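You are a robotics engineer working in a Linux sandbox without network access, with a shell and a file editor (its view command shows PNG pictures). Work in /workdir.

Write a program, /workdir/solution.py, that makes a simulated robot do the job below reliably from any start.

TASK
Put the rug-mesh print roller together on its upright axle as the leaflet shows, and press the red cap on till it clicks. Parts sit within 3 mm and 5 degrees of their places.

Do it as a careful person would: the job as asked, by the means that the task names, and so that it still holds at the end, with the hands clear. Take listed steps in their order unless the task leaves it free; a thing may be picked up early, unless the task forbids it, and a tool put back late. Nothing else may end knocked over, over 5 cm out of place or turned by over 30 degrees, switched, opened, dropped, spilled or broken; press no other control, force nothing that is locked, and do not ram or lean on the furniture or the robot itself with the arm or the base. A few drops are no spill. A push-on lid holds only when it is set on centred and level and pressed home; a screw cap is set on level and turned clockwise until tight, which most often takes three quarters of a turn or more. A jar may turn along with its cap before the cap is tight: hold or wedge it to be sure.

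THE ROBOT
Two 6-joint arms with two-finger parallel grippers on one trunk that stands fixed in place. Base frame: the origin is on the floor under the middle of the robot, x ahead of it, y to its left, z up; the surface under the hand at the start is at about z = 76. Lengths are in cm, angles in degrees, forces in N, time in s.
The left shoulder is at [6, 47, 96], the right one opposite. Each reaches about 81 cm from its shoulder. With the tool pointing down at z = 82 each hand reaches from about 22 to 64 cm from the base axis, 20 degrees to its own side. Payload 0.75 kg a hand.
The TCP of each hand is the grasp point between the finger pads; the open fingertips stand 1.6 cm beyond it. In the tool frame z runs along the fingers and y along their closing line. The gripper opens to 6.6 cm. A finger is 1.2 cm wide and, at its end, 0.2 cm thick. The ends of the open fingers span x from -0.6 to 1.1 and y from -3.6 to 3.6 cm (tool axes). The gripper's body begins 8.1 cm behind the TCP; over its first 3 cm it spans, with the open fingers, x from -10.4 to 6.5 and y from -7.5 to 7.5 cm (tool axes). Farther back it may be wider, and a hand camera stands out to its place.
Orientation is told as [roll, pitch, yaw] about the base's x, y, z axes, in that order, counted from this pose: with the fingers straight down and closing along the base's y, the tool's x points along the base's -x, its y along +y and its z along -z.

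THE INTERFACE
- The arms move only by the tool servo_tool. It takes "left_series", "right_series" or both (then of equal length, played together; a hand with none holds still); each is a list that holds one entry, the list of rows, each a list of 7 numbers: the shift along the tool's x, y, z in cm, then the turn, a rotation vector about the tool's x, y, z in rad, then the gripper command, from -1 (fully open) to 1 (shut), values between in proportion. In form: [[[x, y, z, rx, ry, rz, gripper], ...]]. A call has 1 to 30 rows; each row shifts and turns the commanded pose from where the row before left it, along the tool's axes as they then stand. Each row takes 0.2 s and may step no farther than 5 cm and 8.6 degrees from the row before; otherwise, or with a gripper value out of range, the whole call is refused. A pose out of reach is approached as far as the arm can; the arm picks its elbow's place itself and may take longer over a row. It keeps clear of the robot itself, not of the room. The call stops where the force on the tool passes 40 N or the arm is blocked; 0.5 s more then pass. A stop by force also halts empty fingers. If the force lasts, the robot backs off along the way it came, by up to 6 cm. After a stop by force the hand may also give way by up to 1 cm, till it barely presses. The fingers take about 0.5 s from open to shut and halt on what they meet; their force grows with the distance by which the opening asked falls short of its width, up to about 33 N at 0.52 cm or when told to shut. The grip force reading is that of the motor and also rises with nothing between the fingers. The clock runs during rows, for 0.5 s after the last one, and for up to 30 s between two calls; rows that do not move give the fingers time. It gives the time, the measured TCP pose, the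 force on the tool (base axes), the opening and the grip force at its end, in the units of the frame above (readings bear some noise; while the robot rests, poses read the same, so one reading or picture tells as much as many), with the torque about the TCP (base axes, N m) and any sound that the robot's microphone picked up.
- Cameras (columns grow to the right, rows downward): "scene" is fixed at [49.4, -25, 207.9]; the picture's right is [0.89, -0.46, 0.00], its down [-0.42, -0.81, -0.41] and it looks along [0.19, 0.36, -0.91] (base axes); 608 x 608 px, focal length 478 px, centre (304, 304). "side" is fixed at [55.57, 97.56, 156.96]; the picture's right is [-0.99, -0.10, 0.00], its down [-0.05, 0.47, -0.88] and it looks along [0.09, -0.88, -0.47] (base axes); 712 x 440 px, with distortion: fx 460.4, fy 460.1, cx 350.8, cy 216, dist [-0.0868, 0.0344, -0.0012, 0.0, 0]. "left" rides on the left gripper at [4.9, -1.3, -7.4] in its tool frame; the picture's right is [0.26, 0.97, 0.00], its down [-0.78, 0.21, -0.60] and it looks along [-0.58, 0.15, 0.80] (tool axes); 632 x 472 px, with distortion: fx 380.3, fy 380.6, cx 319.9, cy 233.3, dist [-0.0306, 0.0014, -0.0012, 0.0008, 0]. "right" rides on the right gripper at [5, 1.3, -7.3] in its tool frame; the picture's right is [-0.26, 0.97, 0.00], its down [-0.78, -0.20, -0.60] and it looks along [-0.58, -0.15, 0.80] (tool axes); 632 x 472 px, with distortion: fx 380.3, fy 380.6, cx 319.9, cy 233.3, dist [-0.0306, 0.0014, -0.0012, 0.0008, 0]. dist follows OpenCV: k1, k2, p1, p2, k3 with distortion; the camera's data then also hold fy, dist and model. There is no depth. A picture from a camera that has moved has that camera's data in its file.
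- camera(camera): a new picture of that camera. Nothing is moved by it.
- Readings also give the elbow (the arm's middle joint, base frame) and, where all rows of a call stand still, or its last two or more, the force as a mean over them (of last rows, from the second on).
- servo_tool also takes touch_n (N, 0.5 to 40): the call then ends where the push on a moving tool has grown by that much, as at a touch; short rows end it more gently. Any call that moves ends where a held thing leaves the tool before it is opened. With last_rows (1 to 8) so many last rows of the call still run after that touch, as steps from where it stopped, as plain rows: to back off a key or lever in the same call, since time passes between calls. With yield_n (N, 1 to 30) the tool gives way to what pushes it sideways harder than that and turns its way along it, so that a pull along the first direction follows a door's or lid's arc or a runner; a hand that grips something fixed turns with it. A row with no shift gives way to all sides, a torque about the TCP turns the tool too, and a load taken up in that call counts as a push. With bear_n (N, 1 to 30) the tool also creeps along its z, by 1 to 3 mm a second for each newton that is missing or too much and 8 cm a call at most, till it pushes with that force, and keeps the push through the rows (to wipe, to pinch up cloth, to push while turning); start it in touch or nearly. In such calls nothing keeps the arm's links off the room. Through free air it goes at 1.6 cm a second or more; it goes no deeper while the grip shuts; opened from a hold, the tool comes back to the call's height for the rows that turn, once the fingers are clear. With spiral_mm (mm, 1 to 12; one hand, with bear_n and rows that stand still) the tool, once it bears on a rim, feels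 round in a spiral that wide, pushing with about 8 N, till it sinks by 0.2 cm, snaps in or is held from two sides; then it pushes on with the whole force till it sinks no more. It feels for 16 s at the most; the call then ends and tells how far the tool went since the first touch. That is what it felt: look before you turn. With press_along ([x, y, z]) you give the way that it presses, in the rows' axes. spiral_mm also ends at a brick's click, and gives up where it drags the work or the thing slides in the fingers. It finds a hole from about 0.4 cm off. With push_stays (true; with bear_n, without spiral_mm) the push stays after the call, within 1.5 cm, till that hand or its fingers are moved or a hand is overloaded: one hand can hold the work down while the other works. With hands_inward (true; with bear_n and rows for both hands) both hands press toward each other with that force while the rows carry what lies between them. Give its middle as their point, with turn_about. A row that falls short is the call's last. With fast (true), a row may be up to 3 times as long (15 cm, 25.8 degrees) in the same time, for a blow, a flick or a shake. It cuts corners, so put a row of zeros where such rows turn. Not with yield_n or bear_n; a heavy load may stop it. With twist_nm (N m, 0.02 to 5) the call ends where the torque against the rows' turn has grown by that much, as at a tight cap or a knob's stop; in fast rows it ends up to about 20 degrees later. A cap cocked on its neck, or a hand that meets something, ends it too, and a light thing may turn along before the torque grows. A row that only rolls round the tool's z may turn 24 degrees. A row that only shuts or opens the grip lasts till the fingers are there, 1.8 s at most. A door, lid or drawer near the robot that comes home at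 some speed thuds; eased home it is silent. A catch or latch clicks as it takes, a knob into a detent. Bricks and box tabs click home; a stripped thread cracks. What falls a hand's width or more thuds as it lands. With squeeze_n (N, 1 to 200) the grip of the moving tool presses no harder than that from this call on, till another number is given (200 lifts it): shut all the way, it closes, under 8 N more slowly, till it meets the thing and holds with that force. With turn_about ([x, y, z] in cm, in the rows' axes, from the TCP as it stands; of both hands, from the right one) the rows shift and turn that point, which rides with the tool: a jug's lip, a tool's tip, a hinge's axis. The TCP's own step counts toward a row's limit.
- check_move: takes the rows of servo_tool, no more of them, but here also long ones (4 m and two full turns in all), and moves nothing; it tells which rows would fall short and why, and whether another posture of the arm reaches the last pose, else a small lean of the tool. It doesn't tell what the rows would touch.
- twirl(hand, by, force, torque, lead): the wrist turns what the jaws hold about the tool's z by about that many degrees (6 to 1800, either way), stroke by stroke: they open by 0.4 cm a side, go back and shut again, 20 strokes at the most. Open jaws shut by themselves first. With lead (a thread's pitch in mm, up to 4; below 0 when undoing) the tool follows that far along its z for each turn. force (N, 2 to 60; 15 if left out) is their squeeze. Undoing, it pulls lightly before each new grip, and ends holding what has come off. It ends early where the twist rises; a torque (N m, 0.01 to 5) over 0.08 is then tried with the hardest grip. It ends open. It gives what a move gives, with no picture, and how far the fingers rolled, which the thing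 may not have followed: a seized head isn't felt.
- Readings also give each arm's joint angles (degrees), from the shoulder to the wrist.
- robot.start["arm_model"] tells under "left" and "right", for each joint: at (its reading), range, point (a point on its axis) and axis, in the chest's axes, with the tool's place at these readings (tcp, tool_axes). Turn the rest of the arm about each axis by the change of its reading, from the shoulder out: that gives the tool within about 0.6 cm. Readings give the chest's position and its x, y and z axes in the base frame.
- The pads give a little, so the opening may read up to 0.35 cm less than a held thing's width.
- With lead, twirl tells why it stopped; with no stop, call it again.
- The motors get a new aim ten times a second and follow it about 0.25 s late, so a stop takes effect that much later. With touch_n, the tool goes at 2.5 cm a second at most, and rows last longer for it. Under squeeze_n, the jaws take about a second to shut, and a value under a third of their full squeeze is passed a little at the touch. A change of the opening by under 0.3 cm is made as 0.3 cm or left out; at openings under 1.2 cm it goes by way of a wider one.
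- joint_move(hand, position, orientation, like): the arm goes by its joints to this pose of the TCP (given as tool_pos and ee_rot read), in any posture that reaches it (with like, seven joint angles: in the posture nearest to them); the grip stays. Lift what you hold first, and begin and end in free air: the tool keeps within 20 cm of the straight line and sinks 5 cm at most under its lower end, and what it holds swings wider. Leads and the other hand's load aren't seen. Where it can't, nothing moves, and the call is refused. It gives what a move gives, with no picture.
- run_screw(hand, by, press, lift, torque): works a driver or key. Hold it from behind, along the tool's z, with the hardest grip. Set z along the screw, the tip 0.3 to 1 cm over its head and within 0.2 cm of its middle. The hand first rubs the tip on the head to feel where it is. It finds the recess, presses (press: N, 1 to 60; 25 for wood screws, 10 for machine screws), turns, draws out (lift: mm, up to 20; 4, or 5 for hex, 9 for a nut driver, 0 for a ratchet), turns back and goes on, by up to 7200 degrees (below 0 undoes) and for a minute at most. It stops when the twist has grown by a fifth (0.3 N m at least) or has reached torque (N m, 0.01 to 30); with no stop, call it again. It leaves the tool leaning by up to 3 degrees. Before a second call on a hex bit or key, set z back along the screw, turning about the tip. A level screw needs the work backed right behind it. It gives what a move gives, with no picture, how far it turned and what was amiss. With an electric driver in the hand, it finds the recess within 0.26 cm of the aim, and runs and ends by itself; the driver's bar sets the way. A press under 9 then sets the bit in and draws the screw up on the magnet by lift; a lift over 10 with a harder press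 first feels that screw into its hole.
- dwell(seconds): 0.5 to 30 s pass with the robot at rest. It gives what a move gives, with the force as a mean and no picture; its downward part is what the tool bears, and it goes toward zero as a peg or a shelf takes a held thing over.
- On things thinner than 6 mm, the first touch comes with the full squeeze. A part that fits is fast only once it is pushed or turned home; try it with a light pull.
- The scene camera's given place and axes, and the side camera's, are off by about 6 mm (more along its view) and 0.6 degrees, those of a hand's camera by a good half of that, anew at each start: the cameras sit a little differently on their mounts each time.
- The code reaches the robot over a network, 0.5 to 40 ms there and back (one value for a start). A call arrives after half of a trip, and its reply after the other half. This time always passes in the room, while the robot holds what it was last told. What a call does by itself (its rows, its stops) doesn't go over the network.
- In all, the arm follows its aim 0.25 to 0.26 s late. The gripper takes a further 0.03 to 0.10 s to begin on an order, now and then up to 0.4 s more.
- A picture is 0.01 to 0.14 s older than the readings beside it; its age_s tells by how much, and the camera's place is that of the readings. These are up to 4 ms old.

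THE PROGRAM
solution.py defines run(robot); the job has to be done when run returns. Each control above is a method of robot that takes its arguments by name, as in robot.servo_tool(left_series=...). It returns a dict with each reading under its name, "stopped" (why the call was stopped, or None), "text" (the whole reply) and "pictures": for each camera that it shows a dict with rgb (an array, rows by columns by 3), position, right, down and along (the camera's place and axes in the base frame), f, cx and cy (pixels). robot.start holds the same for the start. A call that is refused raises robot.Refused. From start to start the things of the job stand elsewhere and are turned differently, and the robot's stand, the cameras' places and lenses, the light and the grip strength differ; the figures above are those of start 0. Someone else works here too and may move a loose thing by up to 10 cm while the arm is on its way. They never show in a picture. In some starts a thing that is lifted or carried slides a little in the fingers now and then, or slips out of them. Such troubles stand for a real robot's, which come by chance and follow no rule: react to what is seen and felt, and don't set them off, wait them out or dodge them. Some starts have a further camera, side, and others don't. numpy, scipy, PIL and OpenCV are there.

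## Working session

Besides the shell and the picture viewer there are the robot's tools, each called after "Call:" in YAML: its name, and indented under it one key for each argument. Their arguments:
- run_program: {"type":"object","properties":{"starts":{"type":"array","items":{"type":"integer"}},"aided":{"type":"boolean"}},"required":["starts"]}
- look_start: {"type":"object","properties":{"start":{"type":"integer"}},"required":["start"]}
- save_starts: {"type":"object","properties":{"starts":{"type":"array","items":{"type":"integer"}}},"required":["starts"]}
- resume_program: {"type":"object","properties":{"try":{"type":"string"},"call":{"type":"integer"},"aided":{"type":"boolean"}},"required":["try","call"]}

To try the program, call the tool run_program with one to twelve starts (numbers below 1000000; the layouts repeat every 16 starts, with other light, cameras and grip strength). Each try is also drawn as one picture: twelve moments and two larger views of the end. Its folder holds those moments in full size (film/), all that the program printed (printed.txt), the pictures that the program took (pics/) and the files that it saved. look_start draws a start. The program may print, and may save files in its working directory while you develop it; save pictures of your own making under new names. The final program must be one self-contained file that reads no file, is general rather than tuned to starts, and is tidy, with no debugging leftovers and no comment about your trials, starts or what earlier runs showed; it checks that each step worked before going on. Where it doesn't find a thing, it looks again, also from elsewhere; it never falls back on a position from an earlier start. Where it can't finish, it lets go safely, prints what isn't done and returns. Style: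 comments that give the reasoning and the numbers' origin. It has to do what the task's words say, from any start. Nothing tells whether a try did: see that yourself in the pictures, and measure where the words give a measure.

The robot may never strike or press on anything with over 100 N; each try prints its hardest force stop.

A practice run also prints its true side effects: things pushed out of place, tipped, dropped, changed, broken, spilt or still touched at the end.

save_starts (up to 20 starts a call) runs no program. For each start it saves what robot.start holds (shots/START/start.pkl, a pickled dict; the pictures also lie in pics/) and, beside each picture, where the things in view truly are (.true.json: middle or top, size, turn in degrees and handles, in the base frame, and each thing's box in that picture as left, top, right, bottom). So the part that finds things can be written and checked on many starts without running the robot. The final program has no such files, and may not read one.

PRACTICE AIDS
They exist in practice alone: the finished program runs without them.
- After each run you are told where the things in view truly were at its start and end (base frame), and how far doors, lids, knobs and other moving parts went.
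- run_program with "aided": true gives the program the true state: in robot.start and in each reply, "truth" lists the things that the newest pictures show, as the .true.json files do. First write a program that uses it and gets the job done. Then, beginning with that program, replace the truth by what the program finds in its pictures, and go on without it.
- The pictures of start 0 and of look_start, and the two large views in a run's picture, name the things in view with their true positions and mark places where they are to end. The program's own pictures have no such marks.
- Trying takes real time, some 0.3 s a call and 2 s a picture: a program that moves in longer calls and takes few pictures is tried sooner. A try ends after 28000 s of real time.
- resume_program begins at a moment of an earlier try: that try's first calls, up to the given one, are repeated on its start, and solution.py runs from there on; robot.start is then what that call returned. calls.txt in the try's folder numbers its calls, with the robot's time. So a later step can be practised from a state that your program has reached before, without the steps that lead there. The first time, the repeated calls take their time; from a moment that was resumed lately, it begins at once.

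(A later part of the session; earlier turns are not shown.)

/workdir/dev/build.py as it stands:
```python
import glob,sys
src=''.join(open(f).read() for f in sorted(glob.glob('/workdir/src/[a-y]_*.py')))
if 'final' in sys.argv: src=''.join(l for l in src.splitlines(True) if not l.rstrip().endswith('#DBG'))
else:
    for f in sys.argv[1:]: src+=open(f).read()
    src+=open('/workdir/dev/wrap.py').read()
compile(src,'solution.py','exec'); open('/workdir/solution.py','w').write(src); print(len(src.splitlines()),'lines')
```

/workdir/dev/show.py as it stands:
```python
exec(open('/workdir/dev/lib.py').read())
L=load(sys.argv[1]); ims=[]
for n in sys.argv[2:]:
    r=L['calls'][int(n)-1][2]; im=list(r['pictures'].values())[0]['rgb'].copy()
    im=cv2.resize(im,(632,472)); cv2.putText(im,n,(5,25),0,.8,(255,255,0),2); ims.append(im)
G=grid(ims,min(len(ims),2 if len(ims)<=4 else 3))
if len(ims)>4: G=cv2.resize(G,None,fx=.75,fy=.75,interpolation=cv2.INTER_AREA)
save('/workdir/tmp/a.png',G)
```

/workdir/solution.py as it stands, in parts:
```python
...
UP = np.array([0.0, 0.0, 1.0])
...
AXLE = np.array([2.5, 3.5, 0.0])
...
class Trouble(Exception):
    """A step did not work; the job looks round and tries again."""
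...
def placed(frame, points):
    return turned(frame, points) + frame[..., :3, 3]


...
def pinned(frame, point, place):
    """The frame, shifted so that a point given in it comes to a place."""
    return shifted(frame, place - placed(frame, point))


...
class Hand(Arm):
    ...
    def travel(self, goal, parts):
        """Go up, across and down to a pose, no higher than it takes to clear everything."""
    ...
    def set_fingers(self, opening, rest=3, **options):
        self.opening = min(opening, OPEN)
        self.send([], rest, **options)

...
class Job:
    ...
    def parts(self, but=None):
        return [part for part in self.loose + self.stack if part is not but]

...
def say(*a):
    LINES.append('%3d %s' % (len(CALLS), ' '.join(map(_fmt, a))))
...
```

View /workdir/runs/015_start308/film.png

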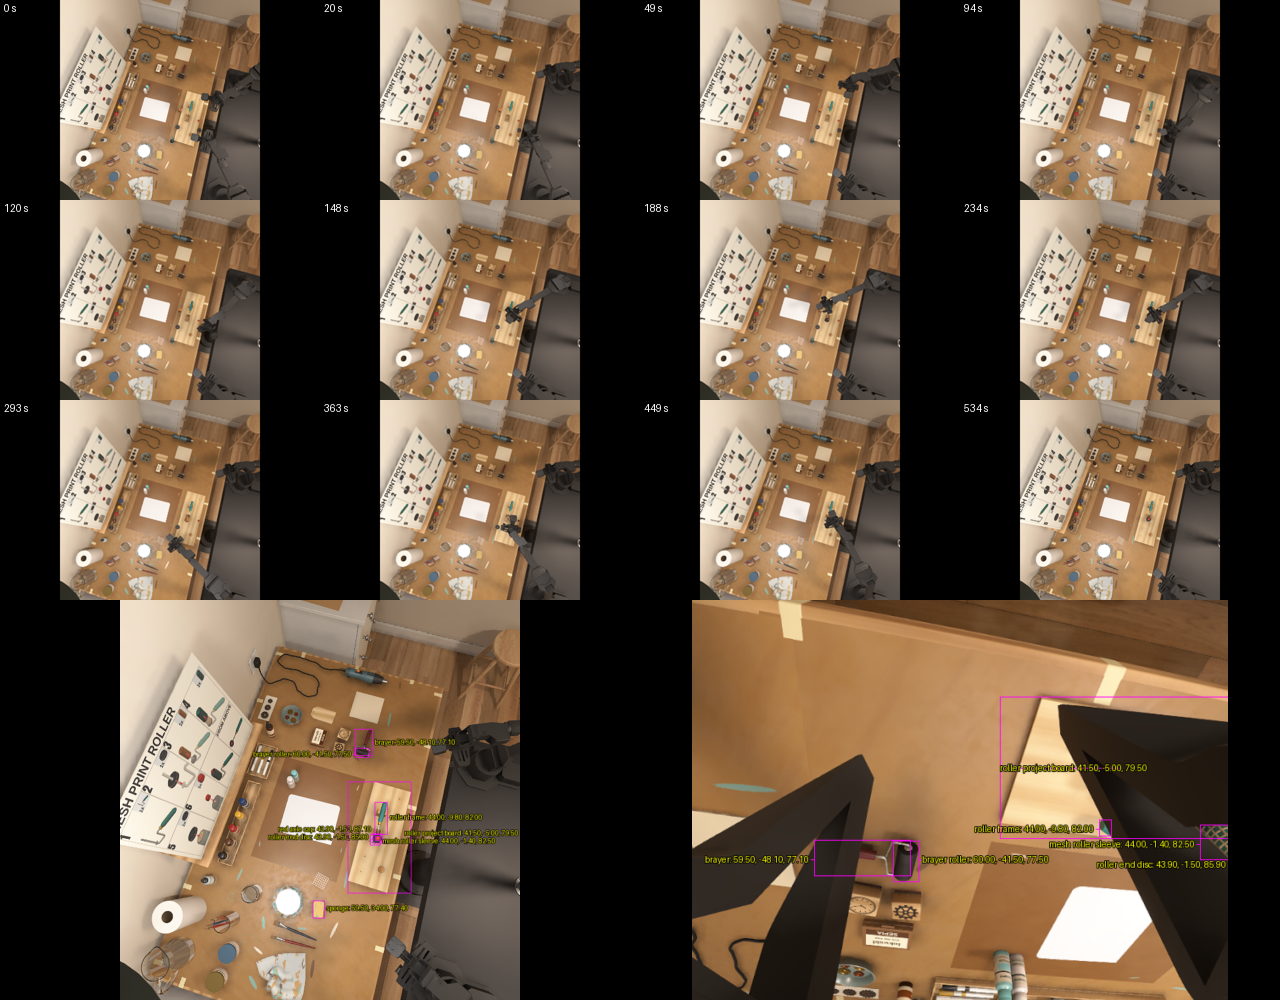

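```bash
cd /workdir; grep -B4 -A8 TROUBLE runs/015_start312/notes.txt | grep -v " cal " | cut -c1-200; grep -H -B9 "sunk \[-0.32 0.26\|sunk \[-0.07 0.28" runs/015*/notes.txt | cut -c6-170; grep -h -A3 "inspect" runs/015_start313/notes.txt runs/015_start315/notes.txt | grep inspect | cut -c1-140
```

```text
279 seated? sleeve [-0.02 -0.08 0.10] [0.15 -0.00]
286 inspect right disc [-9.57 3.34 1.12] [-0.37 0.03 0.93] (0.83 0.84 0.85 0.59)
286 grasp disc right 0.98 5.30 [0.00 0.00 1.00] True
291 pregrasp [0.02 -0.05 -0.02] 0.02
291 TROUBLE the disc is not where it was
296 board [40.58 -3.62 76.00] 0.98
346 stock (cap [-2.50 -7.32 1.62] [-0.00 -0.03 1.00] 0.94) (disc [-12.34 11.29 0.38] [-0.00 0.01 1.00] 0.89)
352 inspect right disc [-12.35 11.25 0.39] [0.00 0.02 1.00] (0.88 0.89 0.88)
352 grasp disc right 1.40 5.30 [0.00 0.00 1.00] True
015_start222/notes.txt- 85 hover 0.91 0.00 [0.52 -1.16] [0.00 0.00 0.00]
015_start222/notes.txt- 86 sight [1.00 -1.50 0.00 0.00] 1.00
015_start222/notes.txt- 88 hold disc [0.09 -0.02 1.28] moved [0.02 -0.00 -0.05] 19.99 -1.95 0.52 (0.57) 3.74
015_start222/notes.txt- 89 sight [1.00 1.50 0.00 0.00] 1.00
015_start222/notes.txt- 91 hold disc [0.12 -0.02 1.22] moved [0.03 -0.01 -0.06] 20.82 -2.60 0.53 (0.55) 3.74
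015_start222/notes.txt- 91 mouth [2.71 3.48 11.29] 0.76
015_start222/notes.txt- 97 hold disc [0.08 -0.01 1.30] moved [-0.03 0.01 0.08] 20.24 -3.22 0.59 (0.62) 3.74
015_start222/notes.txt-101 poised [-0.02 0.07 0.02]
015_start222/notes.txt-107 hold disc [0.06 0.00 1.35] moved [-0.02 0.01 0.06] 19.87 -3.93 0.61 (0.66) 3.74
015_start222/notes.txt:107 sunk [-0.32 0.26 -0.05] (6.60 -8.10 6.00)

015_start308/notes.txt-342 hover 0.17 0.00 [-0.19 0.15] [0.00 0.00 0.00]
015_start308/notes.txt-343 sight [1.00 -1.50 0.00 0.00] 1.00
015_start308/notes.txt-345 hold disc [0.09 0.01 1.57] moved [0.00 -0.00 -0.00] 28.09 -0.30 0.75 (0.76) 3.75
015_start308/notes.txt-346 sight [1.00 1.50 0.00 0.00] 1.00
015_start308/notes.txt-348 hold disc [0.09 0.01 1.56] moved [0.00 0.00 -0.01] 28.17 -0.32 0.76 (0.76) 3.75
015_start308/notes.txt-348 mouth [2.60 3.36 11.29] 0.68
015_start308/notes.txt-354 hold disc [0.09 0.01 1.57] moved [-0.00 -0.00 0.00] 28.17 -0.35 0.76 (0.76) 3.75
015_start308/notes.txt-356 poised [-0.09 0.03 -0.14]
015_start308/notes.txt-361 hold disc [0.09 0.01 1.56] moved [0.00 -0.00 -0.01] 28.32 -0.34 0.75 (0.76) 3.75
015_start308/notes.txt:361 sunk [-0.07 0.28 -0.10] (5.30 -7.90 1.50)
 60 inspect right disc [19.94 -36.38 1.72] [-0.25 0.96 -0.07] (0.22 0.22)
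 80 inspect right disc [7.62 -11.30 1.37] [0.01 0.03 1.00] (0.83 0.84 0.84 0.78)
150 inspect right disc [2.48 3.55 3.16] [-0.00 0.00 1.00] (0.76 0.77 0.77 0.54)
157 inspect left core [-5.86 4.07 3.86] [0.00 0.00 1.00] (0.88 0.88 0.88)
223 inspect left core [2.43 3.53 6.45] [-0.01 0.00 1.00] (0.82 0.83 0.83)
229 inspect left sleeve [-1.11 12.98 3.86] [0.00 0.00 1.00] (0.76 0.76 0.77)
302 inspect left sleeve [2.57 3.42 6.43] [0.00 0.00 1.00] (0.78 0.78 0.57)
308 inspect left disc [8.70 14.72 1.28] [-0.00 -0.00 1.00] (0.83 0.83 0.83)
382 inspect left disc [2.53 3.53 9.82] [-0.00 0.00 1.00] (0.72 0.73 0.73)
389 inspect right cap [0.79 -25.96 0.86] [-0.02 -0.02 1.00] (0.84 0.85 0.85 0.69 0.68 0.57 0.52 0.52)
452 inspect right cap [2.37 3.47 11.15] [-0.00 0.00 1.00] (0.80 0.79 0.79)
 60 inspect right cap [-10.49 -20.83 0.78] [-0.00 -0.02 1.00] (0.56 0.57 0.78 0.63 0.60 0.58 0.53)
 67 inspect left disc [-3.28 8.30 1.38] [0.01 -0.02 1.00] (0.83 0.84 0.85 0.55 0.48)
130 inspect left disc [2.50 3.46 3.15] [0.00 0.00 1.00] (0.81 0.81 0.81 0.59 0.58 0.58)
136 inspect left core [-1.67 -0.99 3.96] [0.00 0.00 1.00] (0.81 0.81 0.81)
208 inspect left core [2.51 3.53 6.58] [-0.01 0.00 1.00] (0.81 0.81 0.81)
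214 inspect left sleeve [-8.16 -14.73 3.99] [0.00 0.00 1.00] (0.58 0.76 0.76)
286 inspect left sleeve [2.49 3.46 6.56] [-0.01 0.00 1.00] (0.73 0.74 0.74)
292 inspect left disc [-10.15 14.39 1.10] [-0.30 -0.02 0.95] (0.81 0.82 0.81)
351 inspect left disc [2.49 3.49 9.90] [-0.00 0.00 1.00] (0.77 0.75 0.75)
358 inspect right cap [-10.49 -20.81 0.75] [-0.06 -0.03 1.00] (0.79 0.80 0.80 0.64 0.63 0.59 0.54)
417 inspect right cap [2.62 3.45 11.10] [-0.00 -0.00 1.00] (0.77 0.77 0.77)
```

```bash
cd /workdir; cat > dev/drop.py <<'E'

# ---- test only: let go of parts in the air, to exercise the recovery
_rng = None
_events = {}
def _drop(job, hand, phase):
    global _rng
    if _rng is None:
        _rng = np.random.default_rng(int(abs(sum(job.robot.start['left_tool_pos'])) * 1000))
        for step in _rng.choice(5, 3, replace=False):
            _events[int(step)] = _rng.choice(['lift', 'lift', 'hover', 'carry'])
    if _events.get(len(job.stack)) == phase:
        del _events[len(job.stack)]
        if phase == 'carry':
            tool = hand.tool; foot = placed(tool, hand.held.foot)
            goal = foot + 0.5 * (AXLE - foot) * [1, 1, 0] + 2 * UP
            try: hand.travel(pinned(tool, hand.held.foot, goal), job.parts())
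            except Trouble: pass
        say('DROP', hand.held.kind, phase, placed(hand.tool, hand.held.centre))
        print('test drop', hand.held.kind, phase)
        hand.set_fingers(hand.gap + 1.0)
        hand.set_fingers(0)
        raise Trouble('test drop')
_pick, _mouth = Job.pick, Job.find_mouth
def _p(self, grasp, part):
    _pick(self, grasp, part); _drop(self, grasp.hand, 'lift'); _drop(self, grasp.hand, 'carry')
def _m(self, hand, view):
    out = _mouth(self, hand, view); _drop(self, hand, 'hover'); return out
Job.pick, Job.find_mouth = _p, _m
E
python dev/build.py final >/dev/null; cp solution.py tmp/final_v6.py; python dev/build.py dev/drop.py
```

```text
1858 lines
```

Call:
run_program:
  starts: [401,402,403,404,406,408,410,411]

```text
start 401: the program ran to its end; ended at 1125 s after 889 calls; force stops 0; side effects: none; picture: runs/016_start401/film.png
truly, at the start (base frame, cm): roller end disc middle [45.4, 12.7, 77.3], turned 100.0 degrees; wooden roller core middle [32.7, -3.4, 79.9], turned -169.0 degrees; mesh roller sleeve middle [30.2, 16.2, 79.4], turned -106.0 degrees; roller end disc middle [39.6, -18.6, 77.3], turned 90.0 degrees; red axle cap middle [47.2, -12.9, 77.6], turned 2.0 degrees; roller frame middle [44.0, 0.2, 82.0], turned -90.0 degrees; roller project board middle [41.5, 5.0, 79.5], turned -90.0 degrees; brayer roller middle [60.0, -31.5, 77.5], turned to 0.3 degrees (shut 0.0, open 360.0); rug grip mesh middle [61.9, 32.6, 76.1], its own corners [[59.6, 35.9, 76.1], [58.5, 30.5, 76.1], [64.6, 29.2, 76.1], [65.7, 34.7, 76.1]], 100% lying open
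truly, at the end (base frame, cm): roller end disc middle [43.8, 8.4, 85.9], turned 137.0 degrees; wooden roller core middle [43.9, 8.4, 82.5], turned -150.0 degrees; mesh roller sleeve middle [43.8, 8.3, 82.5], turned -176.0 degrees; roller end disc middle [44.0, 8.5, 79.1], turned 67.0 degrees; red axle cap middle [43.8, 8.5, 87.1], turned 49.0 degrees; brayer middle [59.5, -38.1, 77.1], turned 86.0 degrees; sponge middle [59.5, 44.0, 77.4]; brayer roller middle [60.0, -31.5, 77.5], turned to 0.3 degrees (shut 0.0, open 360.0); rug grip mesh middle [61.9, 32.6, 76.1], its own corners [[59.6, 35.9, 76.1], [58.5, 30.5, 76.1], [64.6, 29.2, 76.1], [65.7, 34.7, 76.1]], 100% lying open; roller project board middle [41.5, 5.0, 79.5], turned -90.0 degrees
truly, parts that move: brayer roller turns from 0 (shut) to 360 (open) degrees: 0.3 at the start, 0.3 to 0.3 on the way, 0.3 at the end; teal paint flip lid turns from 0 (shut) to 160 (open) degrees: -0 at the start, -0 to -0 on the way, -0 at the end; sepia ink pad lid turns from 0 (shut) to 170 (open) degrees: -0 at the start, -0 to -0 on the way, -0 at the end; white paint flip lid turns from 0 (shut) to 160 (open) degrees: -0 at the start, -0 to -0 on the way, -0 at the end
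Trying again: the disc is not where it was
test drop disc lift
Trying again: test drop
test drop sleeve hover
Trying again: test drop
test drop cap hover
Trying again: test drop
The roller is together and its cap has clicked.
889 calls 889 pics 189 real 2060.12 cpu 182.18

start 402: the program ran to its end; ended at 848 s after 718 calls; force stops 0; side effects: none; picture: runs/016_start402/film.png
truly, at the start (base frame, cm): roller end disc middle [48.9, -5.8, 77.3], turned -84.0 degrees; wooden roller core middle [35.2, -13.0, 79.9], turned 128.0 degrees; mesh roller sleeve middle [48.4, 21.3, 79.4], turned 22.0 degrees; roller end disc middle [34.8, -5.8, 77.3], turned 87.0 degrees; red axle cap middle [32.6, 13.2, 77.6], turned 65.0 degrees; roller frame middle [44.0, -9.8, 82.0], turned -90.0 degrees; roller project board middle [41.5, -5.0, 79.5], turned -90.0 degrees
truly, at the end (base frame, cm): roller end disc middle [44.0, -1.5, 79.1], turned -65.0 degrees; wooden roller core middle [44.0, -1.5, 82.5], turned 125.0 degrees; mesh roller sleeve middle [44.0, -1.6, 82.5], turned -55.0 degrees; roller end disc middle [43.9, -1.5, 85.9], turned 95.0 degrees; red axle cap middle [43.9, -1.5, 87.1], turned 42.0 degrees; roller frame middle [44.0, -9.8, 82.0], turned -90.0 degrees; sponge middle [59.5, 34.0, 77.4]; brayer roller middle [60.0, -41.5, 77.5], turned to 0.3 degrees (shut 0.0, open 360.0); roller project board middle [41.5, -5.0, 79.5], turned -90.0 degrees; brayer middle [59.5, -48.1, 77.1], turned 86.0 degrees
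truly, parts that move: brayer roller turns from 0 (shut) to 360 (open) degrees: 0.3 at the start, 0.3 to 0.3 on the way, 0.3 at the end; teal paint flip lid turns from 0 (shut) to 160 (open) degrees: -0 at the start, -0 to -0 on the way, -0 at the end; white paint flip lid turns from 0 (shut) to 160 (open) degrees: -0 at the start, -0 to -0 on the way, -0 at the end
test drop disc carry
Trying again: test drop
test drop core lift
Trying again: test drop
test drop cap lift
Trying again: test drop
The roller is together and its cap has clicked.
718 calls 718 pics 143 real 1655.87 cpu 120.03

start 403: the program ran to its end; ended at 898 s after 740 calls; force stops 0; side effects: none; picture: runs/016_start403/film.png
truly, at the start (base frame, cm): roller end disc middle [35.5, 15.2, 77.3], turned -90.0 degrees; wooden roller core middle [39.9, 4.2, 79.9], turned -61.0 degrees; mesh roller sleeve middle [36.8, -11.7, 79.9], turned -142.0 degrees; roller end disc middle [37.4, -3.8, 77.3], turned 65.0 degrees; red axle cap middle [34.1, -19.7, 77.6], turned 174.0 degrees; roller frame middle [44.0, -9.8, 82.0], turned -90.0 degrees; roller project board middle [41.5, -5.0, 79.5], turned -90.0 degrees; brayer roller middle [60.0, -41.5, 77.5], turned to 0.3 degrees (shut 0.0, open 360.0)
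truly, at the end (base frame, cm): roller end disc middle [44.0, -1.4, 79.1], turned -92.0 degrees; wooden roller core middle [44.0, -1.5, 82.5], turned 176.0 degrees; mesh roller sleeve middle [43.9, -1.6, 82.5], turned -133.0 degrees; roller end disc middle [43.9, -1.4, 85.9], turned 65.0 degrees; red axle cap middle [44.0, -1.4, 87.1], turned -177.0 degrees; roller frame middle [44.0, -9.7, 82.0], turned -90.0 degrees; sponge middle [59.5, 34.0, 77.4]; brayer roller middle [60.0, -41.5, 77.5], turned to 0.3 degrees (shut 0.0, open 360.0); brayer middle [59.5, -48.1, 77.1], turned 86.0 degrees; roller project board middle [41.5, -5.0, 79.5], turned -90.0 degrees
truly, parts that move: brayer roller turns from 0 (shut) to 360 (open) degrees: 0.3 at the start, 0.3 to 0.3 on the way, 0.3 at the end; white paint flip lid turns from 0 (shut) to 160 (open) degrees: -0 at the start, -0 to -0 on the way, -0 at the end; teal paint flip lid turns from 0 (shut) to 160 (open) degrees: -0 at the start, -0 to -0 on the way, -0 at the end
test drop disc lift
Trying again: test drop
test drop core carry
Trying again: test drop
test drop cap lift
Trying again: test drop
The roller is together and its cap has clicked.
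740 calls 740 pics 149 real 1735.33 cpu 133.28

start 404: the program ran to its end; ended at 1978 s after 1516 calls; force stops 0; side effects: rl end b on the floor; picture: runs/016_start404/film.png
truly, at the start (base frame, cm): roller end disc middle [50.4, 6.9, 77.3], turned -134.0 degrees; wooden roller core middle [52.2, -8.6, 79.0], turned -139.0 degrees; mesh roller sleeve middle [52.3, 20.0, 79.0], turned -56.0 degrees; roller end disc middle [30.8, 4.0, 76.9], turned 95.0 degrees; red axle cap middle [33.6, -4.1, 77.6], turned 90.0 degrees; roller frame middle [44.0, -9.8, 82.0], turned -90.0 degrees; roller project board middle [41.5, -5.0, 79.5], turned -90.0 degrees; rug grip mesh middle [61.9, 22.6, 76.1], its own corners [[59.6, 25.9, 76.1], [58.5, 20.5, 76.1], [64.6, 19.2, 76.1], [65.7, 24.7, 76.1]], 100% lying open; sponge middle [59.5, 34.0, 77.4]
truly, at the end (base frame, cm): roller end disc middle [44.0, -1.5, 79.1], turned -133.0 degrees; wooden roller core middle [44.1, -1.5, 82.5], turned -12.0 degrees; mesh roller sleeve middle [44.0, -1.5, 82.5], turned -76.0 degrees; roller end disc middle [24.7, 5.7, 0.4], turned 119.0 degrees; red axle cap middle [33.6, -4.1, 77.6], turned 90.0 degrees; roller frame middle [44.0, -9.9, 82.0], turned -90.0 degrees; sponge middle [59.5, 34.0, 77.4]; brayer roller middle [60.0, -41.5, 77.5], turned to 0.3 degrees (shut 0.0, open 360.0); roller project board middle [41.5, -5.0, 79.5], turned -90.0 degrees; brayer middle [59.5, -48.1, 77.1], turned 86.0 degrees
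truly, parts that move: brayer roller turns from 0 (shut) to 360 (open) degrees: 0.3 at the start, 0.3 to 0.3 on the way, 0.3 at the end; teal paint flip lid turns from 0 (shut) to 160 (open) degrees: -0 at the start, -0 to -0 on the way, -0 at the end; white paint flip lid turns from 0 (shut) to 160 (open) degrees: -0 at the start, -0 to -0 on the way, -0 at the end; sepia ink pad lid turns from 0 (shut) to 170 (open) degrees: -0 at the start, -0 to -0 on the way, -0 at the end
test drop disc lift
Trying again: test drop
test drop core lift
Trying again: test drop
Trying again: the disc is not where it was
Trying again: the disc was not found
Trying again: the disc was not found
Trying again: the disc was not found
Trying again: the disc was not found
Trying again: the disc was not found
Trying again: the disc was not found
Trying again: the disc was not found
Not on the axle: disc, cap
1516 calls 1516 pics 409 real 3077.30 cpu 239.98

start 406: the program ran to its end; ended at 799 s after 663 calls; force stops 0; side effects: none; picture: runs/016_start406/film.png
truly, at the start (base frame, cm): roller end disc middle [47.5, 6.0, 76.4], turned 69.0 degrees; wooden roller core middle [35.3, 11.7, 79.9], turned 92.0 degrees; mesh roller sleeve middle [44.7, -7.7, 79.9], turned 28.0 degrees; roller end disc middle [30.8, 5.9, 77.3], turned -15.0 degrees; red axle cap middle [29.3, -18.4, 77.6], turned -29.0 degrees; roller project board middle [36.5, 0.0, 79.5], turned -90.0 degrees; roller frame middle [39.0, -4.8, 82.0], turned -90.0 degrees; rug grip mesh middle [56.9, 27.6, 76.1], its own corners [[54.6, 30.9, 76.1], [53.5, 25.4, 76.1], [59.6, 24.2, 76.1], [60.7, 29.7, 76.1]], 100% lying open; sponge middle [54.5, 39.0, 77.4]
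truly, at the end (base frame, cm): roller end disc middle [39.0, 3.5, 79.1], turned 52.0 degrees; wooden roller core middle [39.1, 3.5, 82.5], turned 83.0 degrees; mesh roller sleeve middle [39.1, 3.4, 82.5], turned 58.0 degrees; roller end disc middle [39.1, 3.5, 85.9], turned -17.0 degrees; red axle cap middle [39.1, 3.5, 87.1], turned -28.0 degrees; sponge middle [54.5, 39.0, 77.4]; brayer roller middle [55.0, -36.5, 77.5], turned to 0.3 degrees (shut 0.0, open 360.0); brayer middle [54.5, -43.1, 77.1], turned 86.0 degrees; roller frame middle [39.0, -4.8, 82.0], turned -90.0 degrees; rug grip mesh middle [56.9, 27.6, 76.1], its own corners [[54.6, 30.9, 76.1], [53.5, 25.4, 76.1], [59.6, 24.2, 76.1], [60.7, 29.7, 76.1]], 100% lying open
truly, parts that move: brayer roller turns from 0 (shut) to 360 (open) degrees: 0.3 at the start, 0.3 to 0.3 on the way, 0.3 at the end; white paint flip lid turns from 0 (shut) to 160 (open) degrees: -0 at the start, -0 to -0 on the way, -0 at the end; teal paint flip lid turns from 0 (shut) to 160 (open) degrees: -0 at the start, -0 to -0 on the way, -0 at the end
test drop disc lift
Trying again: test drop
test drop core carry
Trying again: test drop
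test drop cap carry
Trying again: test drop
The roller is together and its cap has clicked.
663 calls 663 pics 137 real 1589.05 cpu 121.14

start 408: the program ran to its end; ended at 808 s after 694 calls; force stops 0; side effects: none; picture: runs/016_start408/film.png
truly, at the start (base frame, cm): roller end disc middle [49.3, 8.0, 77.3], turned -112.0 degrees; wooden roller core middle [39.4, 2.5, 79.9], turned 12.0 degrees; mesh roller sleeve middle [46.9, 17.2, 79.9], turned -127.0 degrees; roller end disc middle [32.0, -1.6, 77.1], turned -140.0 degrees; red axle cap middle [39.0, -12.3, 77.6], turned -38.0 degrees; roller frame middle [44.0, -9.8, 82.0], turned -90.0 degrees; roller project board middle [41.5, -5.0, 79.5], turned -90.0 degrees; rug grip mesh middle [61.9, 22.6, 76.1], its own corners [[59.6, 25.9, 76.1], [58.5, 20.5, 76.1], [64.6, 19.2, 76.1], [65.7, 24.7, 76.1]], 100% lying open; sponge middle [59.5, 34.0, 77.4]
truly, at the end (base frame, cm): roller end disc middle [44.0, -1.4, 79.1], turned -121.0 degrees; wooden roller core middle [44.0, -1.5, 82.5], turned 6.0 degrees; mesh roller sleeve middle [44.0, -1.5, 82.5], turned -148.0 degrees; roller end disc middle [43.9, -1.4, 85.9], turned -165.0 degrees; red axle cap middle [44.0, -1.4, 87.1], turned -2.0 degrees; roller frame middle [44.0, -9.8, 82.0], turned -90.0 degrees; sponge middle [59.5, 34.0, 77.4]; brayer roller middle [60.0, -41.5, 77.5], turned to 0.3 degrees (shut 0.0, open 360.0); brayer middle [59.5, -48.1, 77.1], turned 86.0 degrees
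truly, parts that move: brayer roller turns from 0 (shut) to 360 (open) degrees: 0.3 at the start, 0.3 to 0.3 on the way, 0.3 at the end; white paint flip lid turns from 0 (shut) to 160 (open) degrees: -0 at the start, -0 to -0 on the way, -0 at the end; teal paint flip lid turns from 0 (shut) to 160 (open) degrees: -0 at the start, -0 to -0 on the way, -0 at the end
test drop disc lift
Trying again: test drop
test drop disc lift
Trying again: test drop
test drop cap lift
Trying again: test drop
The roller is together and its cap has clicked.
694 calls 694 pics 139 real 1587.52 cpu 115.96

start 410: the program ran to its end; ended at 816 s after 675 calls; force stops 0; side effects: none; picture: runs/016_start410/film.png
truly, at the start (base frame, cm): roller end disc middle [34.0, -20.1, 77.3], turned 155.0 degrees; wooden roller core middle [44.8, 4.0, 79.9], turned -21.0 degrees; mesh roller sleeve middle [29.6, -14.0, 79.9], turned -85.0 degrees; roller end disc middle [26.2, -4.1, 76.9], turned 67.0 degrees; red axle cap middle [35.4, 2.2, 77.6], turned 43.0 degrees; roller frame middle [39.0, -4.8, 82.0], turned -90.0 degrees; roller project board middle [36.5, 0.0, 79.5], turned -90.0 degrees; brayer roller middle [55.0, -36.5, 77.5], turned to 0.3 degrees (shut 0.0, open 360.0)
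truly, at the end (base frame, cm): roller end disc middle [39.1, 3.4, 79.1], turned 144.0 degrees; wooden roller core middle [39.1, 3.4, 82.5], turned -46.0 degrees; mesh roller sleeve middle [39.2, 3.3, 82.5], turned -71.0 degrees; roller end disc middle [39.2, 3.4, 85.9], turned 156.0 degrees; red axle cap middle [39.2, 3.4, 87.1], turned -1.0 degrees; sponge middle [54.5, 39.0, 77.4]; brayer roller middle [55.0, -36.5, 77.5], turned to 0.3 degrees (shut 0.0, open 360.0); brayer middle [54.5, -43.1, 77.1], turned 86.0 degrees; roller frame middle [39.1, -4.9, 82.0], turned -90.0 degrees; rug grip mesh middle [56.9, 27.6, 76.1], its own corners [[54.6, 30.9, 76.1], [53.5, 25.4, 76.1], [59.6, 24.2, 76.1], [60.7, 29.7, 76.1]], 100% lying open
truly, parts that move: brayer roller turns from 0 (shut) to 360 (open) degrees: 0.3 at the start, 0.3 to 0.3 on the way, 0.3 at the end; white paint flip lid turns from 0 (shut) to 160 (open) degrees: -0 at the start, -0 to -0 on the way, -0 at the end; teal paint flip lid turns from 0 (shut) to 160 (open) degrees: -0 at the start, -0 to -0 on the way, -0 at the end
test drop disc hover
Trying again: test drop
test drop core lift
Trying again: test drop
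test drop cap lift
Trying again: test drop
The roller is together and its cap has clicked.
675 calls 675 pics 141 real 1584.01 cpu 129.56

start 411: the program ran to its end; ended at 1933 s after 1601 calls; force stops 0; side effects: rl cap on the floor; picture: runs/016_start411/film.png
truly, at the start (base frame, cm): roller end disc middle [31.4, 19.4, 77.0], turned -103.0 degrees; wooden roller core middle [39.8, 4.0, 79.9], turned 175.0 degrees; mesh roller sleeve middle [33.3, -9.7, 79.9], turned -72.0 degrees; roller end disc middle [38.2, 13.3, 77.3], turned 151.0 degrees; red axle cap middle [31.0, -15.8, 76.7], turned -180.0 degrees; roller frame middle [44.0, 0.2, 82.0], turned -90.0 degrees; roller project board middle [41.5, 5.0, 79.5], turned -90.0 degrees
truly, at the end (base frame, cm): roller end disc middle [44.7, 8.0, 85.9], turned 6.0 degrees; wooden roller core middle [44.8, 8.0, 82.5], turned 160.0 degrees; mesh roller sleeve middle [44.7, 7.9, 82.5], turned -46.0 degrees; roller end disc middle [44.8, 8.0, 79.1], turned -63.0 degrees; brayer middle [59.5, -38.1, 77.1], turned 86.0 degrees; sponge middle [59.5, 44.0, 77.4]; brayer roller middle [60.0, -31.5, 77.5], turned to 0.3 degrees (shut 0.0, open 360.0); roller project board middle [42.2, 4.6, 79.5], turned -91.0 degrees; rug grip mesh middle [61.9, 32.6, 76.1], its own corners [[59.6, 35.9, 76.1], [58.5, 30.4, 76.1], [64.6, 29.2, 76.1], [65.7, 34.7, 76.1]], 100% lying open
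truly, parts that move: brayer roller turns from 0 (shut) to 360 (open) degrees: 0.3 at the start, 0.3 to 0.3 on the way, 0.3 at the end; white paint flip lid turns from 0 (shut) to 160 (open) degrees: -0 at the start, -0 to -0 on the way, -0 at the end; teal paint flip lid turns from 0 (shut) to 160 (open) degrees: -0 at the start, -0 to -0 on the way, -0 at the end; sepia ink pad lid turns from 0 (shut) to 170 (open) degrees: -0 at the start, -0 to -0 on the way, -0 at the end
Trying again: the disc is not where it was
test drop disc hover
Trying again: test drop
test drop sleeve lift
Trying again: test drop
test drop cap hover
Trying again: test drop
Trying again: the cap is not where it was
Trying again: the cap was not found
Trying again: the cap was not found
Trying again: the cap was not found
Trying again: the cap was not found
Trying again: the cap was not found
Not on the axle: cap
1601 calls 1601 pics 392 real 3282.95 cpu 210.32
```

```bash
cd /workdir; cp tmp/final_v6.py solution.py; grep -v "hold\|sight\| cal \|poised\|hover " runs/016_start404/notes.txt | cut -c1-210 | awk '$1>330 && $1<680'; echo; grep -v "hold\|sight\| cal \|poised\|hover " runs/016_start411/notes.txt | cut -c1-250 | awk '$1<900' | grep -n "board\|DROP\|TROUBLE\|stock\|grasp\|cap"
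```

```text
346 stock (cap [-7.92 0.88 1.63] [-0.00 0.02 1.00] 0.94) (core [7.78 -3.82 2.57] [-1.00 -0.00 0.01] 0.75) (sleeve [10.90 25.04 2.95] [-0.02 0.01 1.00] 0.73)
352 stock (cap [-7.92 0.88 1.63] [-0.00 0.02 1.00] 0.94) (core [7.78 -3.82 2.57] [-1.00 -0.00 0.01] 0.75) (sleeve [10.90 25.04 2.95] [-0.02 0.01 1.00] 0.73)
359 stock (cap [-7.92 0.88 1.63] [-0.00 0.02 1.00] 0.94) (core [7.78 -3.82 2.57] [-1.00 -0.00 0.01] 0.75) (sleeve [10.90 25.04 2.95] [-0.02 0.01 1.00] 0.73)
366 stock (cap [-7.92 0.88 1.63] [-0.00 0.02 1.00] 0.94) (core [7.78 -3.82 2.57] [-1.00 -0.00 0.01] 0.75) (sleeve [10.90 25.04 2.95] [-0.02 0.01 1.00] 0.73)
373 stock (cap [-7.92 0.88 1.63] [-0.00 0.02 1.00] 0.94) (core [7.78 -3.82 2.57] [-1.00 -0.00 0.01] 0.75) (sleeve [10.90 25.04 2.95] [-0.02 0.01 1.00] 0.73)
380 stock (cap [-7.92 0.88 1.63] [-0.00 0.02 1.00] 0.94) (core [7.78 -3.82 2.57] [-1.00 -0.00 0.01] 0.75) (sleeve [10.90 25.04 2.95] [-0.02 0.01 1.00] 0.73)
387 stock (cap [-7.92 0.88 1.63] [-0.00 0.02 1.00] 0.94) (core [7.78 -3.82 2.57] [-1.00 -0.00 0.01] 0.75) (sleeve [10.90 25.04 2.95] [-0.02 0.01 1.00] 0.73)
394 stock (cap [-7.92 0.88 1.63] [-0.00 0.02 1.00] 0.94) (core [7.78 -3.82 2.57] [-1.00 -0.00 0.01] 0.75) (sleeve [10.90 25.04 2.95] [-0.02 0.01 1.00] 0.73) (disc [3.90 6.36 1.45] [-0.06 -0.06 1.00] 0.70)
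400 inspect right core [7.74 -3.85 2.61] [-1.00 -0.00 0.02] (0.74 0.74)
400 grasp core right 13.52 4.80 [0.00 0.00 1.00] False
405 pregrasp [-0.03 0.04 0.02] 0.77
415 at grip [0.03 -0.09 -0.02] [0.34 0.58 0.32]
416 gap 3.25 33.00
421 set down [1.50 -21.00 2.60] [0.87 -0.50 -0.00] 1.14
441 inspect right core [1.82 -20.69 2.58] [-0.86 0.51 -0.01] (0.84 0.86 0.86)
441 grasp core right 2.60 4.80 [0.00 0.00 1.00] True
446 pregrasp [-0.02 -0.01 0.04] 0.87
453 at grip [-0.01 -0.02 0.07] [-0.25 0.43 0.61]
454 gap 3.30 32.80
468 mouth [2.41 3.57 11.28] 0.71
488 sunk [-0.01 -0.09 0.87] (-0.50 -1.90 2.60)
503 lowered [-0.01 0.08 0.05] (-7.50 -6.60 1.50)
512 inspect right core [2.46 3.58 6.52] [0.00 0.00 1.00] (0.84 0.85 0.84)
512 seated? core [-0.04 0.08 0.07] [0.12 0.03]
519 inspect left sleeve [10.78 25.04 3.01] [0.00 -0.00 1.00] (0.76 0.77 0.76)
519 grasp sleeve left 0.94 5.44 [0.00 0.00 1.00] True
524 pregrasp [0.03 -0.02 0.02] 0.76
532 at grip [-0.00 0.05 0.03] [-0.47 1.20 -0.23]
533 gap 4.01 12.80
547 mouth [2.51 3.51 9.45] 0.73
567 hooked [0.11 -0.13 -0.52] [-0.67 0.74 0.00] (-5.50 8.90 3.50)
573 sunk [-0.10 0.19 1.30] (4.10 -4.50 3.50)
583 lowered [0.05 -0.01 0.03] (-11.20 15.10 0.40)
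592 inspect left sleeve [2.54 3.51 6.47] [0.00 -0.00 1.00] (0.77 0.77 0.77)
592 seated? sleeve [0.04 0.01 0.07] [0.21 -0.05]
598 inspect left disc [3.88 6.33 1.25] [-0.06 -0.06 1.00] (0.01 0.01)
598 TROUBLE the disc is not where it was
603 board [41.61 -6.19 76.00] 0.97
652 stock (cap [-7.92 0.88 1.60] [0.00 0.03 1.00] 0.94)
658 stock (cap [-7.92 0.88 1.60] [0.00 0.03 1.00] 0.94)
665 stock (cap [-7.92 0.88 1.60] [0.00 0.03 1.00] 0.94)
672 stock (cap [-7.92 0.88 1.60] [0.00 0.03 1.00] 0.94)
679 stock (cap [-7.92 0.88 1.60] [0.00 0.03 1.00] 0.94)

1:  5 board [41.13 6.80 76.00] 0.95
2: 60 inspect right cap [-10.52 -20.80 0.76] [-0.05 -0.02 1.00] (0.55 0.58 0.83 0.70 0.67 0.65 0.61 0.59)
3: 60 stock (core [-1.70 -1.03 3.89] [0.00 0.00 1.00] 0.92) (disc [-3.30 8.30 1.27] [0.01 0.01 1.00] 0.91) (sleeve [-8.10 -14.87 3.76] [-0.04 0.05 1.00] 0.85) (disc [-10.16 14.40 0.93] [-0.30 -0.00 0.95] 0.84) (cap [-10.52 -20.80 0.76] [-0.05 -0.02 1.0
5: 67 grasp disc left 1.73 5.30 [0.00 0.00 1.00] True
6: 72 pregrasp [0.00 -0.01 0.01] 0.00
7: 72 TROUBLE the disc is not where it was
8: 77 board [41.13 6.80 76.00] 0.95
9:127 stock (disc [0.75 16.71 1.28] [0.01 0.01 1.00] 0.91) (core [-1.70 -1.04 3.91] [0.00 -0.00 1.00] 0.91) (sleeve [-8.30 -14.60 3.77] [0.04 -0.04 1.00] 0.86) (disc [-10.17 14.39 0.95] [-0.29 -0.00 0.96] 0.84) (cap [-10.52 -20.86 0.72] [-0.07 -0.02 1.
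11:134 grasp disc left 0.61 5.30 [0.00 0.00 1.00] True
12:140 pregrasp [0.04 -0.02 -0.03] 0.77
16:162 TROUBLE test drop
17:167 board [41.14 6.80 76.00] 0.94
18:217 stock (core [-1.69 -1.01 3.89] [-0.00 0.00 1.00] 0.92) (disc [7.88 2.54 1.27] [0.01 0.00 1.00] 0.90) (disc [-10.16 14.40 0.95] [-0.30 0.00 0.95] 0.85) (sleeve [-8.10 -14.87 3.78] [-0.04 0.06 1.00] 0.82) (cap [-10.51 -20.84 0.74] [0.01 0.01 1.00] 
20:224 grasp disc left 2.58 5.30 [0.00 0.00 1.00] True
21:229 pregrasp [-0.00 -0.00 0.00] 0.76
30:295 grasp core left 0.39 4.80 [0.00 0.00 1.00] True
31:300 pregrasp [-0.03 0.02 0.01] 0.75
40:378 grasp sleeve left 0.53 5.44 [0.00 0.00 1.00] True
41:383 pregrasp [-0.01 -0.04 -0.05] 0.68
44:396 DROP sleeve lift [-8.19 -14.72 12.19]
45:398 TROUBLE test drop
46:404 board [41.15 6.79 76.00] 0.95
47:454 stock (sleeve [-8.22 -14.88 3.85] [0.01 0.05 1.00] 0.87) (disc [-10.16 14.40 0.95] [-0.30 0.00 0.95] 0.83) (cap [-10.52 -20.83 0.72] [0.04 0.04 1.00] 0.69)
49:461 grasp sleeve left 0.53 5.44 [0.00 0.00 1.00] True
50:467 pregrasp [-0.02 -0.00 0.03] 0.67
60:556 grasp disc left 1.65 5.30 [0.00 0.00 1.00] True
61:561 pregrasp [0.01 0.06 0.02] 0.76
71:645 inspect right cap [-10.50 -20.71 0.75] [-0.06 -0.03 1.00] (0.77 0.80 0.80 0.67 0.66 0.65 0.60 0.58)
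72:645 grasp cap right 4.49 3.10 [0.00 0.00 1.00] True
73:650 pregrasp [0.02 -0.01 -0.01] 0.70
77:672 TROUBLE test drop
78:677 board [41.15 6.79 76.00] 0.98
79:727 stock (cap [-1.54 5.64 1.90] [-0.01 -0.51 0.86] 0.71)
80:734 inspect left cap [-1.55 5.59 1.92] [-0.07 -0.72 0.69] (0.57 0.70 0.69 0.65 0.60 0.57 0.55 0.51)
81:734 grasp cap left 5.40 2.40 [-0.46 -0.40 0.79] True
82:739 pregrasp [-0.04 -0.05 -0.04] 0.43
```

```bash
cd /workdir; grep -v "hold\|sight\| cal \|poised\|hover " runs/016_start404/notes.txt | cut -c1-300 | awk '$1<340' | grep "stock\|DROP\|TROUBLE\|grasp" | uniq -f1; echo; awk '$1>=727 && $1<=900' runs/016_start411/notes.txt | grep -v " cal " | cut -c1-200 | uniq -f1; python dev/show.py 016_start411 730 734 739 >/dev/null
```

```text
 54 stock (cap [-7.91 0.88 1.62] [-0.01 0.03 1.00] 0.94) (disc [8.92 11.89 1.29] [0.02 -0.00 1.00] 0.91) (core [10.77 -3.66 3.00] [0.00 0.00 1.00] 0.84) (disc [-10.68 8.95 0.87] [-0.25 -0.00 0.97] 0.83) (sleeve [10.89 25.00 2.94] [-0.02 0.02 1.00] 0.68)
 60 grasp disc right 1.63 5.30 [0.00 0.00 1.00] True
 65 pregrasp [0.03 -0.03 -0.01] 0.77
 75 DROP disc lift [-10.84 8.69 8.81]
 77 TROUBLE test drop
133 stock (cap [-7.91 0.90 1.63] [0.00 0.04 1.00] 0.93) (disc [8.92 11.89 1.30] [0.01 0.00 1.00] 0.93) (core [10.76 -3.64 3.01] [-0.00 0.00 1.00] 0.84) (sleeve [10.93 25.12 2.89] [-0.02 -0.03 1.00] 0.72)
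187 stock (cap [-7.91 0.90 1.63] [0.00 0.04 1.00] 0.93) (disc [8.92 11.89 1.30] [0.01 0.00 1.00] 0.93) (core [10.76 -3.64 3.01] [-0.00 0.00 1.00] 0.84) (sleeve [10.93 25.12 2.89] [-0.02 -0.03 1.00] 0.72) (disc [9.92 13.49 0.32] [-0.01 -0.03 1.00] 0.72)
194 grasp disc left 0.54 5.30 [0.00 0.00 1.00] True
199 pregrasp [-0.01 -0.03 -0.00] 0.79
269 grasp core right 0.20 4.80 [0.00 0.00 1.00] True
274 pregrasp [-0.02 0.01 0.04] 0.75
288 DROP core lift [10.73 -3.69 10.86]
290 TROUBLE test drop

727 stock (cap [-1.54 5.64 1.90] [-0.01 -0.51 0.86] 0.71)
734 inspect left cap [-1.55 5.59 1.92] [-0.07 -0.72 0.69] (0.57 0.70 0.69 0.65 0.60 0.57 0.55 0.51)
734 grasp cap left 5.40 2.40 [-0.46 -0.40 0.79] True
739 pregrasp [-0.04 -0.05 -0.04] 0.43
745 at grip [0.05 -0.04 0.01] [-0.05 0.50 -0.44]
746 gap 1.55 32.00
751 hold cap [0.22 0.01 1.14] moved [0.16 0.01 -0.45] 33.00 0.02 0.28 (0.44) 1.55
754 hold cap [0.23 0.02 1.12] moved [0.02 0.01 -0.01] 33.00 0.02 0.32 (0.44) 1.55
754 hover 0.29 0.00 [-1.02 0.88] [0.00 0.00 0.00]
755 sight [0.00 -1.50 0.00 0.00] 1.00
757 hold cap [-0.02 0.01 1.27] moved [-0.26 -0.00 0.14] 33.00 0.02 0.38 (0.41) 1.55
758 sight [-1.00 1.50 0.00 0.00] 1.00
760 hold cap [-0.04 0.01 1.28] moved [-0.02 -0.00 0.02] 33.01 0.02 0.41 (0.41) 1.55
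760 mouth [2.68 3.46 11.31] 0.69
766 hold cap [-0.04 0.01 1.29] moved [0.00 -0.00 0.01] 33.01 0.02 0.44 (0.41) 1.55
771 poised [-0.20 0.12 -0.15]
775 hold cap [-0.04 0.01 1.30] moved [-0.00 -0.00 0.01] 33.01 0.02 0.45 (0.40) 1.55
779 poised [0.07 -0.01 0.04]
786 hold cap [-0.04 0.01 1.31] moved [-0.00 -0.00 0.01] 33.01 0.02 0.47 (0.41) 1.55
786 sunk [-0.30 0.29 0.09] (-5.70 4.30 4.50)
789 hold cap [-0.05 0.01 1.32] moved [-0.01 -0.00 0.01] 33.02 0.02 0.46 (0.40) 1.55
789 hover 0.32 0.00 [0.05 -0.06] [0.00 0.00 0.00]
790 sight [0.00 -1.50 0.00 0.00] 1.00
792 hold cap [-0.05 0.01 1.32] moved [-0.00 0.00 0.01] 33.02 0.01 0.44 (0.39) 1.55
793 sight [0.00 1.50 0.00 0.00] 1.00
795 hold cap [-0.06 0.01 1.33] moved [-0.01 0.00 0.01] 33.02 0.01 0.43 (0.40) 1.55
795 mouth [2.29 3.45 11.27] 0.66
801 hold cap [-0.06 0.01 1.33] moved [0.00 -0.00 0.00] 33.03 0.01 0.46 (0.41) 1.55
805 poised [-0.00 0.02 0.04]
812 hold cap [-0.05 0.01 1.33] moved [0.00 0.00 -0.00] 33.03 0.00 0.45 (0.39) 1.55
812 sunk [-0.23 0.14 -0.04] (0.40 -2.10 8.30)
815 hold cap [-0.06 0.01 1.34] moved [-0.00 -0.00 0.01] 33.03 0.00 0.46 (0.39) 1.55
815 hover 0.32 0.00 [0.12 -0.16] [0.00 0.00 0.00]
816 sight [0.00 -1.50 0.00 0.00] 1.00
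818 hold cap [-0.06 0.01 1.34] moved [-0.00 0.00 0.00] 33.03 -0.00 0.47 (0.39) 1.55
819 sight [0.00 1.50 0.00 0.00] 1.00
821 hold cap [-0.06 0.01 1.35] moved [-0.01 0.00 0.01] 33.04 -0.00 0.47 (0.40) 1.55
821 mouth [2.22 3.55 11.28] 0.69
827 hold cap [-0.06 0.01 1.34] moved [0.00 0.00 -0.00] 33.04 -0.01 0.43 (0.38) 1.55
832 poised [-0.05 0.05 -0.11]
838 hold cap [-0.05 0.01 1.34] moved [0.01 -0.00 -0.00] 33.04 -0.01 0.46 (0.40) 1.55
838 sunk [-0.27 0.28 0.04] (1.20 -3.40 5.50)
841 hold cap [-0.06 0.01 1.34] moved [-0.01 -0.00 0.01] 33.04 -0.01 0.45 (0.38) 1.55
841 hover 0.32 0.00 [-0.37 0.17] [0.11 0.11 0.00]
842 sight [0.00 -1.50 0.00 0.00] 1.00
844 hold cap [-0.06 0.01 1.35] moved [-0.00 0.00 0.00] 33.04 -0.02 0.44 (0.39) 1.55
845 sight [0.00 1.50 0.00 0.00] 1.00
847 hold cap [-0.06 0.01 1.35] moved [-0.00 0.00 0.00] 33.05 -0.02 0.45 (0.39) 1.55
847 mouth [2.25 3.55 11.26] 0.70
853 hold cap [-0.06 0.01 1.35] moved [0.00 -0.00 -0.00] 33.05 -0.02 0.48 (0.39) 1.55
858 poised [0.06 0.11 -0.08]
862 hold cap [-0.07 0.01 1.36] moved [-0.01 0.00 0.01] 33.05 -0.03 0.46 (0.38) 1.55
869 poised [-0.00 0.05 -0.13]
875 hold cap [-0.06 0.01 1.35] moved [0.01 0.00 -0.01] 33.05 -0.03 0.48 (0.38) 1.55
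875 sunk [-0.26 0.34 0.03] (0.50 -2.90 5.60)
878 hold cap [-0.06 0.01 1.35] moved [-0.00 0.00 0.00] 33.06 -0.03 0.44 (0.39) 1.55
878 hover 0.32 0.00 [-0.30 0.08] [-0.11 0.11 0.00]
879 sight [0.00 -1.50 0.00 0.00] 1.00
881 hold cap [-0.06 0.01 1.35] moved [-0.00 0.00 0.00] 33.06 -0.03 0.45 (0.39) 1.55
882 sight [0.00 1.50 0.00 0.00] 1.00
884 hold cap [-0.07 0.01 1.36] moved [-0.00 0.00 0.00] 33.06 -0.04 0.45 (0.39) 1.55
884 mouth [2.20 3.54 11.26] 0.72
891 hold cap [-0.07 0.01 1.36] moved [-0.00 0.00 0.00] 33.06 -0.04 0.47 (0.39) 1.55
897 poised [0.05 -0.02 0.19]Traceback (most recent call last):
  File "/workdir/dev/show.py", line 4, in <module>
    r=L['calls'][int(n)-1][2]; im=list(r['pictures'].values())[0]['rgb'].copy()
                                  ~~~~~~~~~~~~~~~~~~~~~~~~~~~~^^^
IndexError: list index out of range
```

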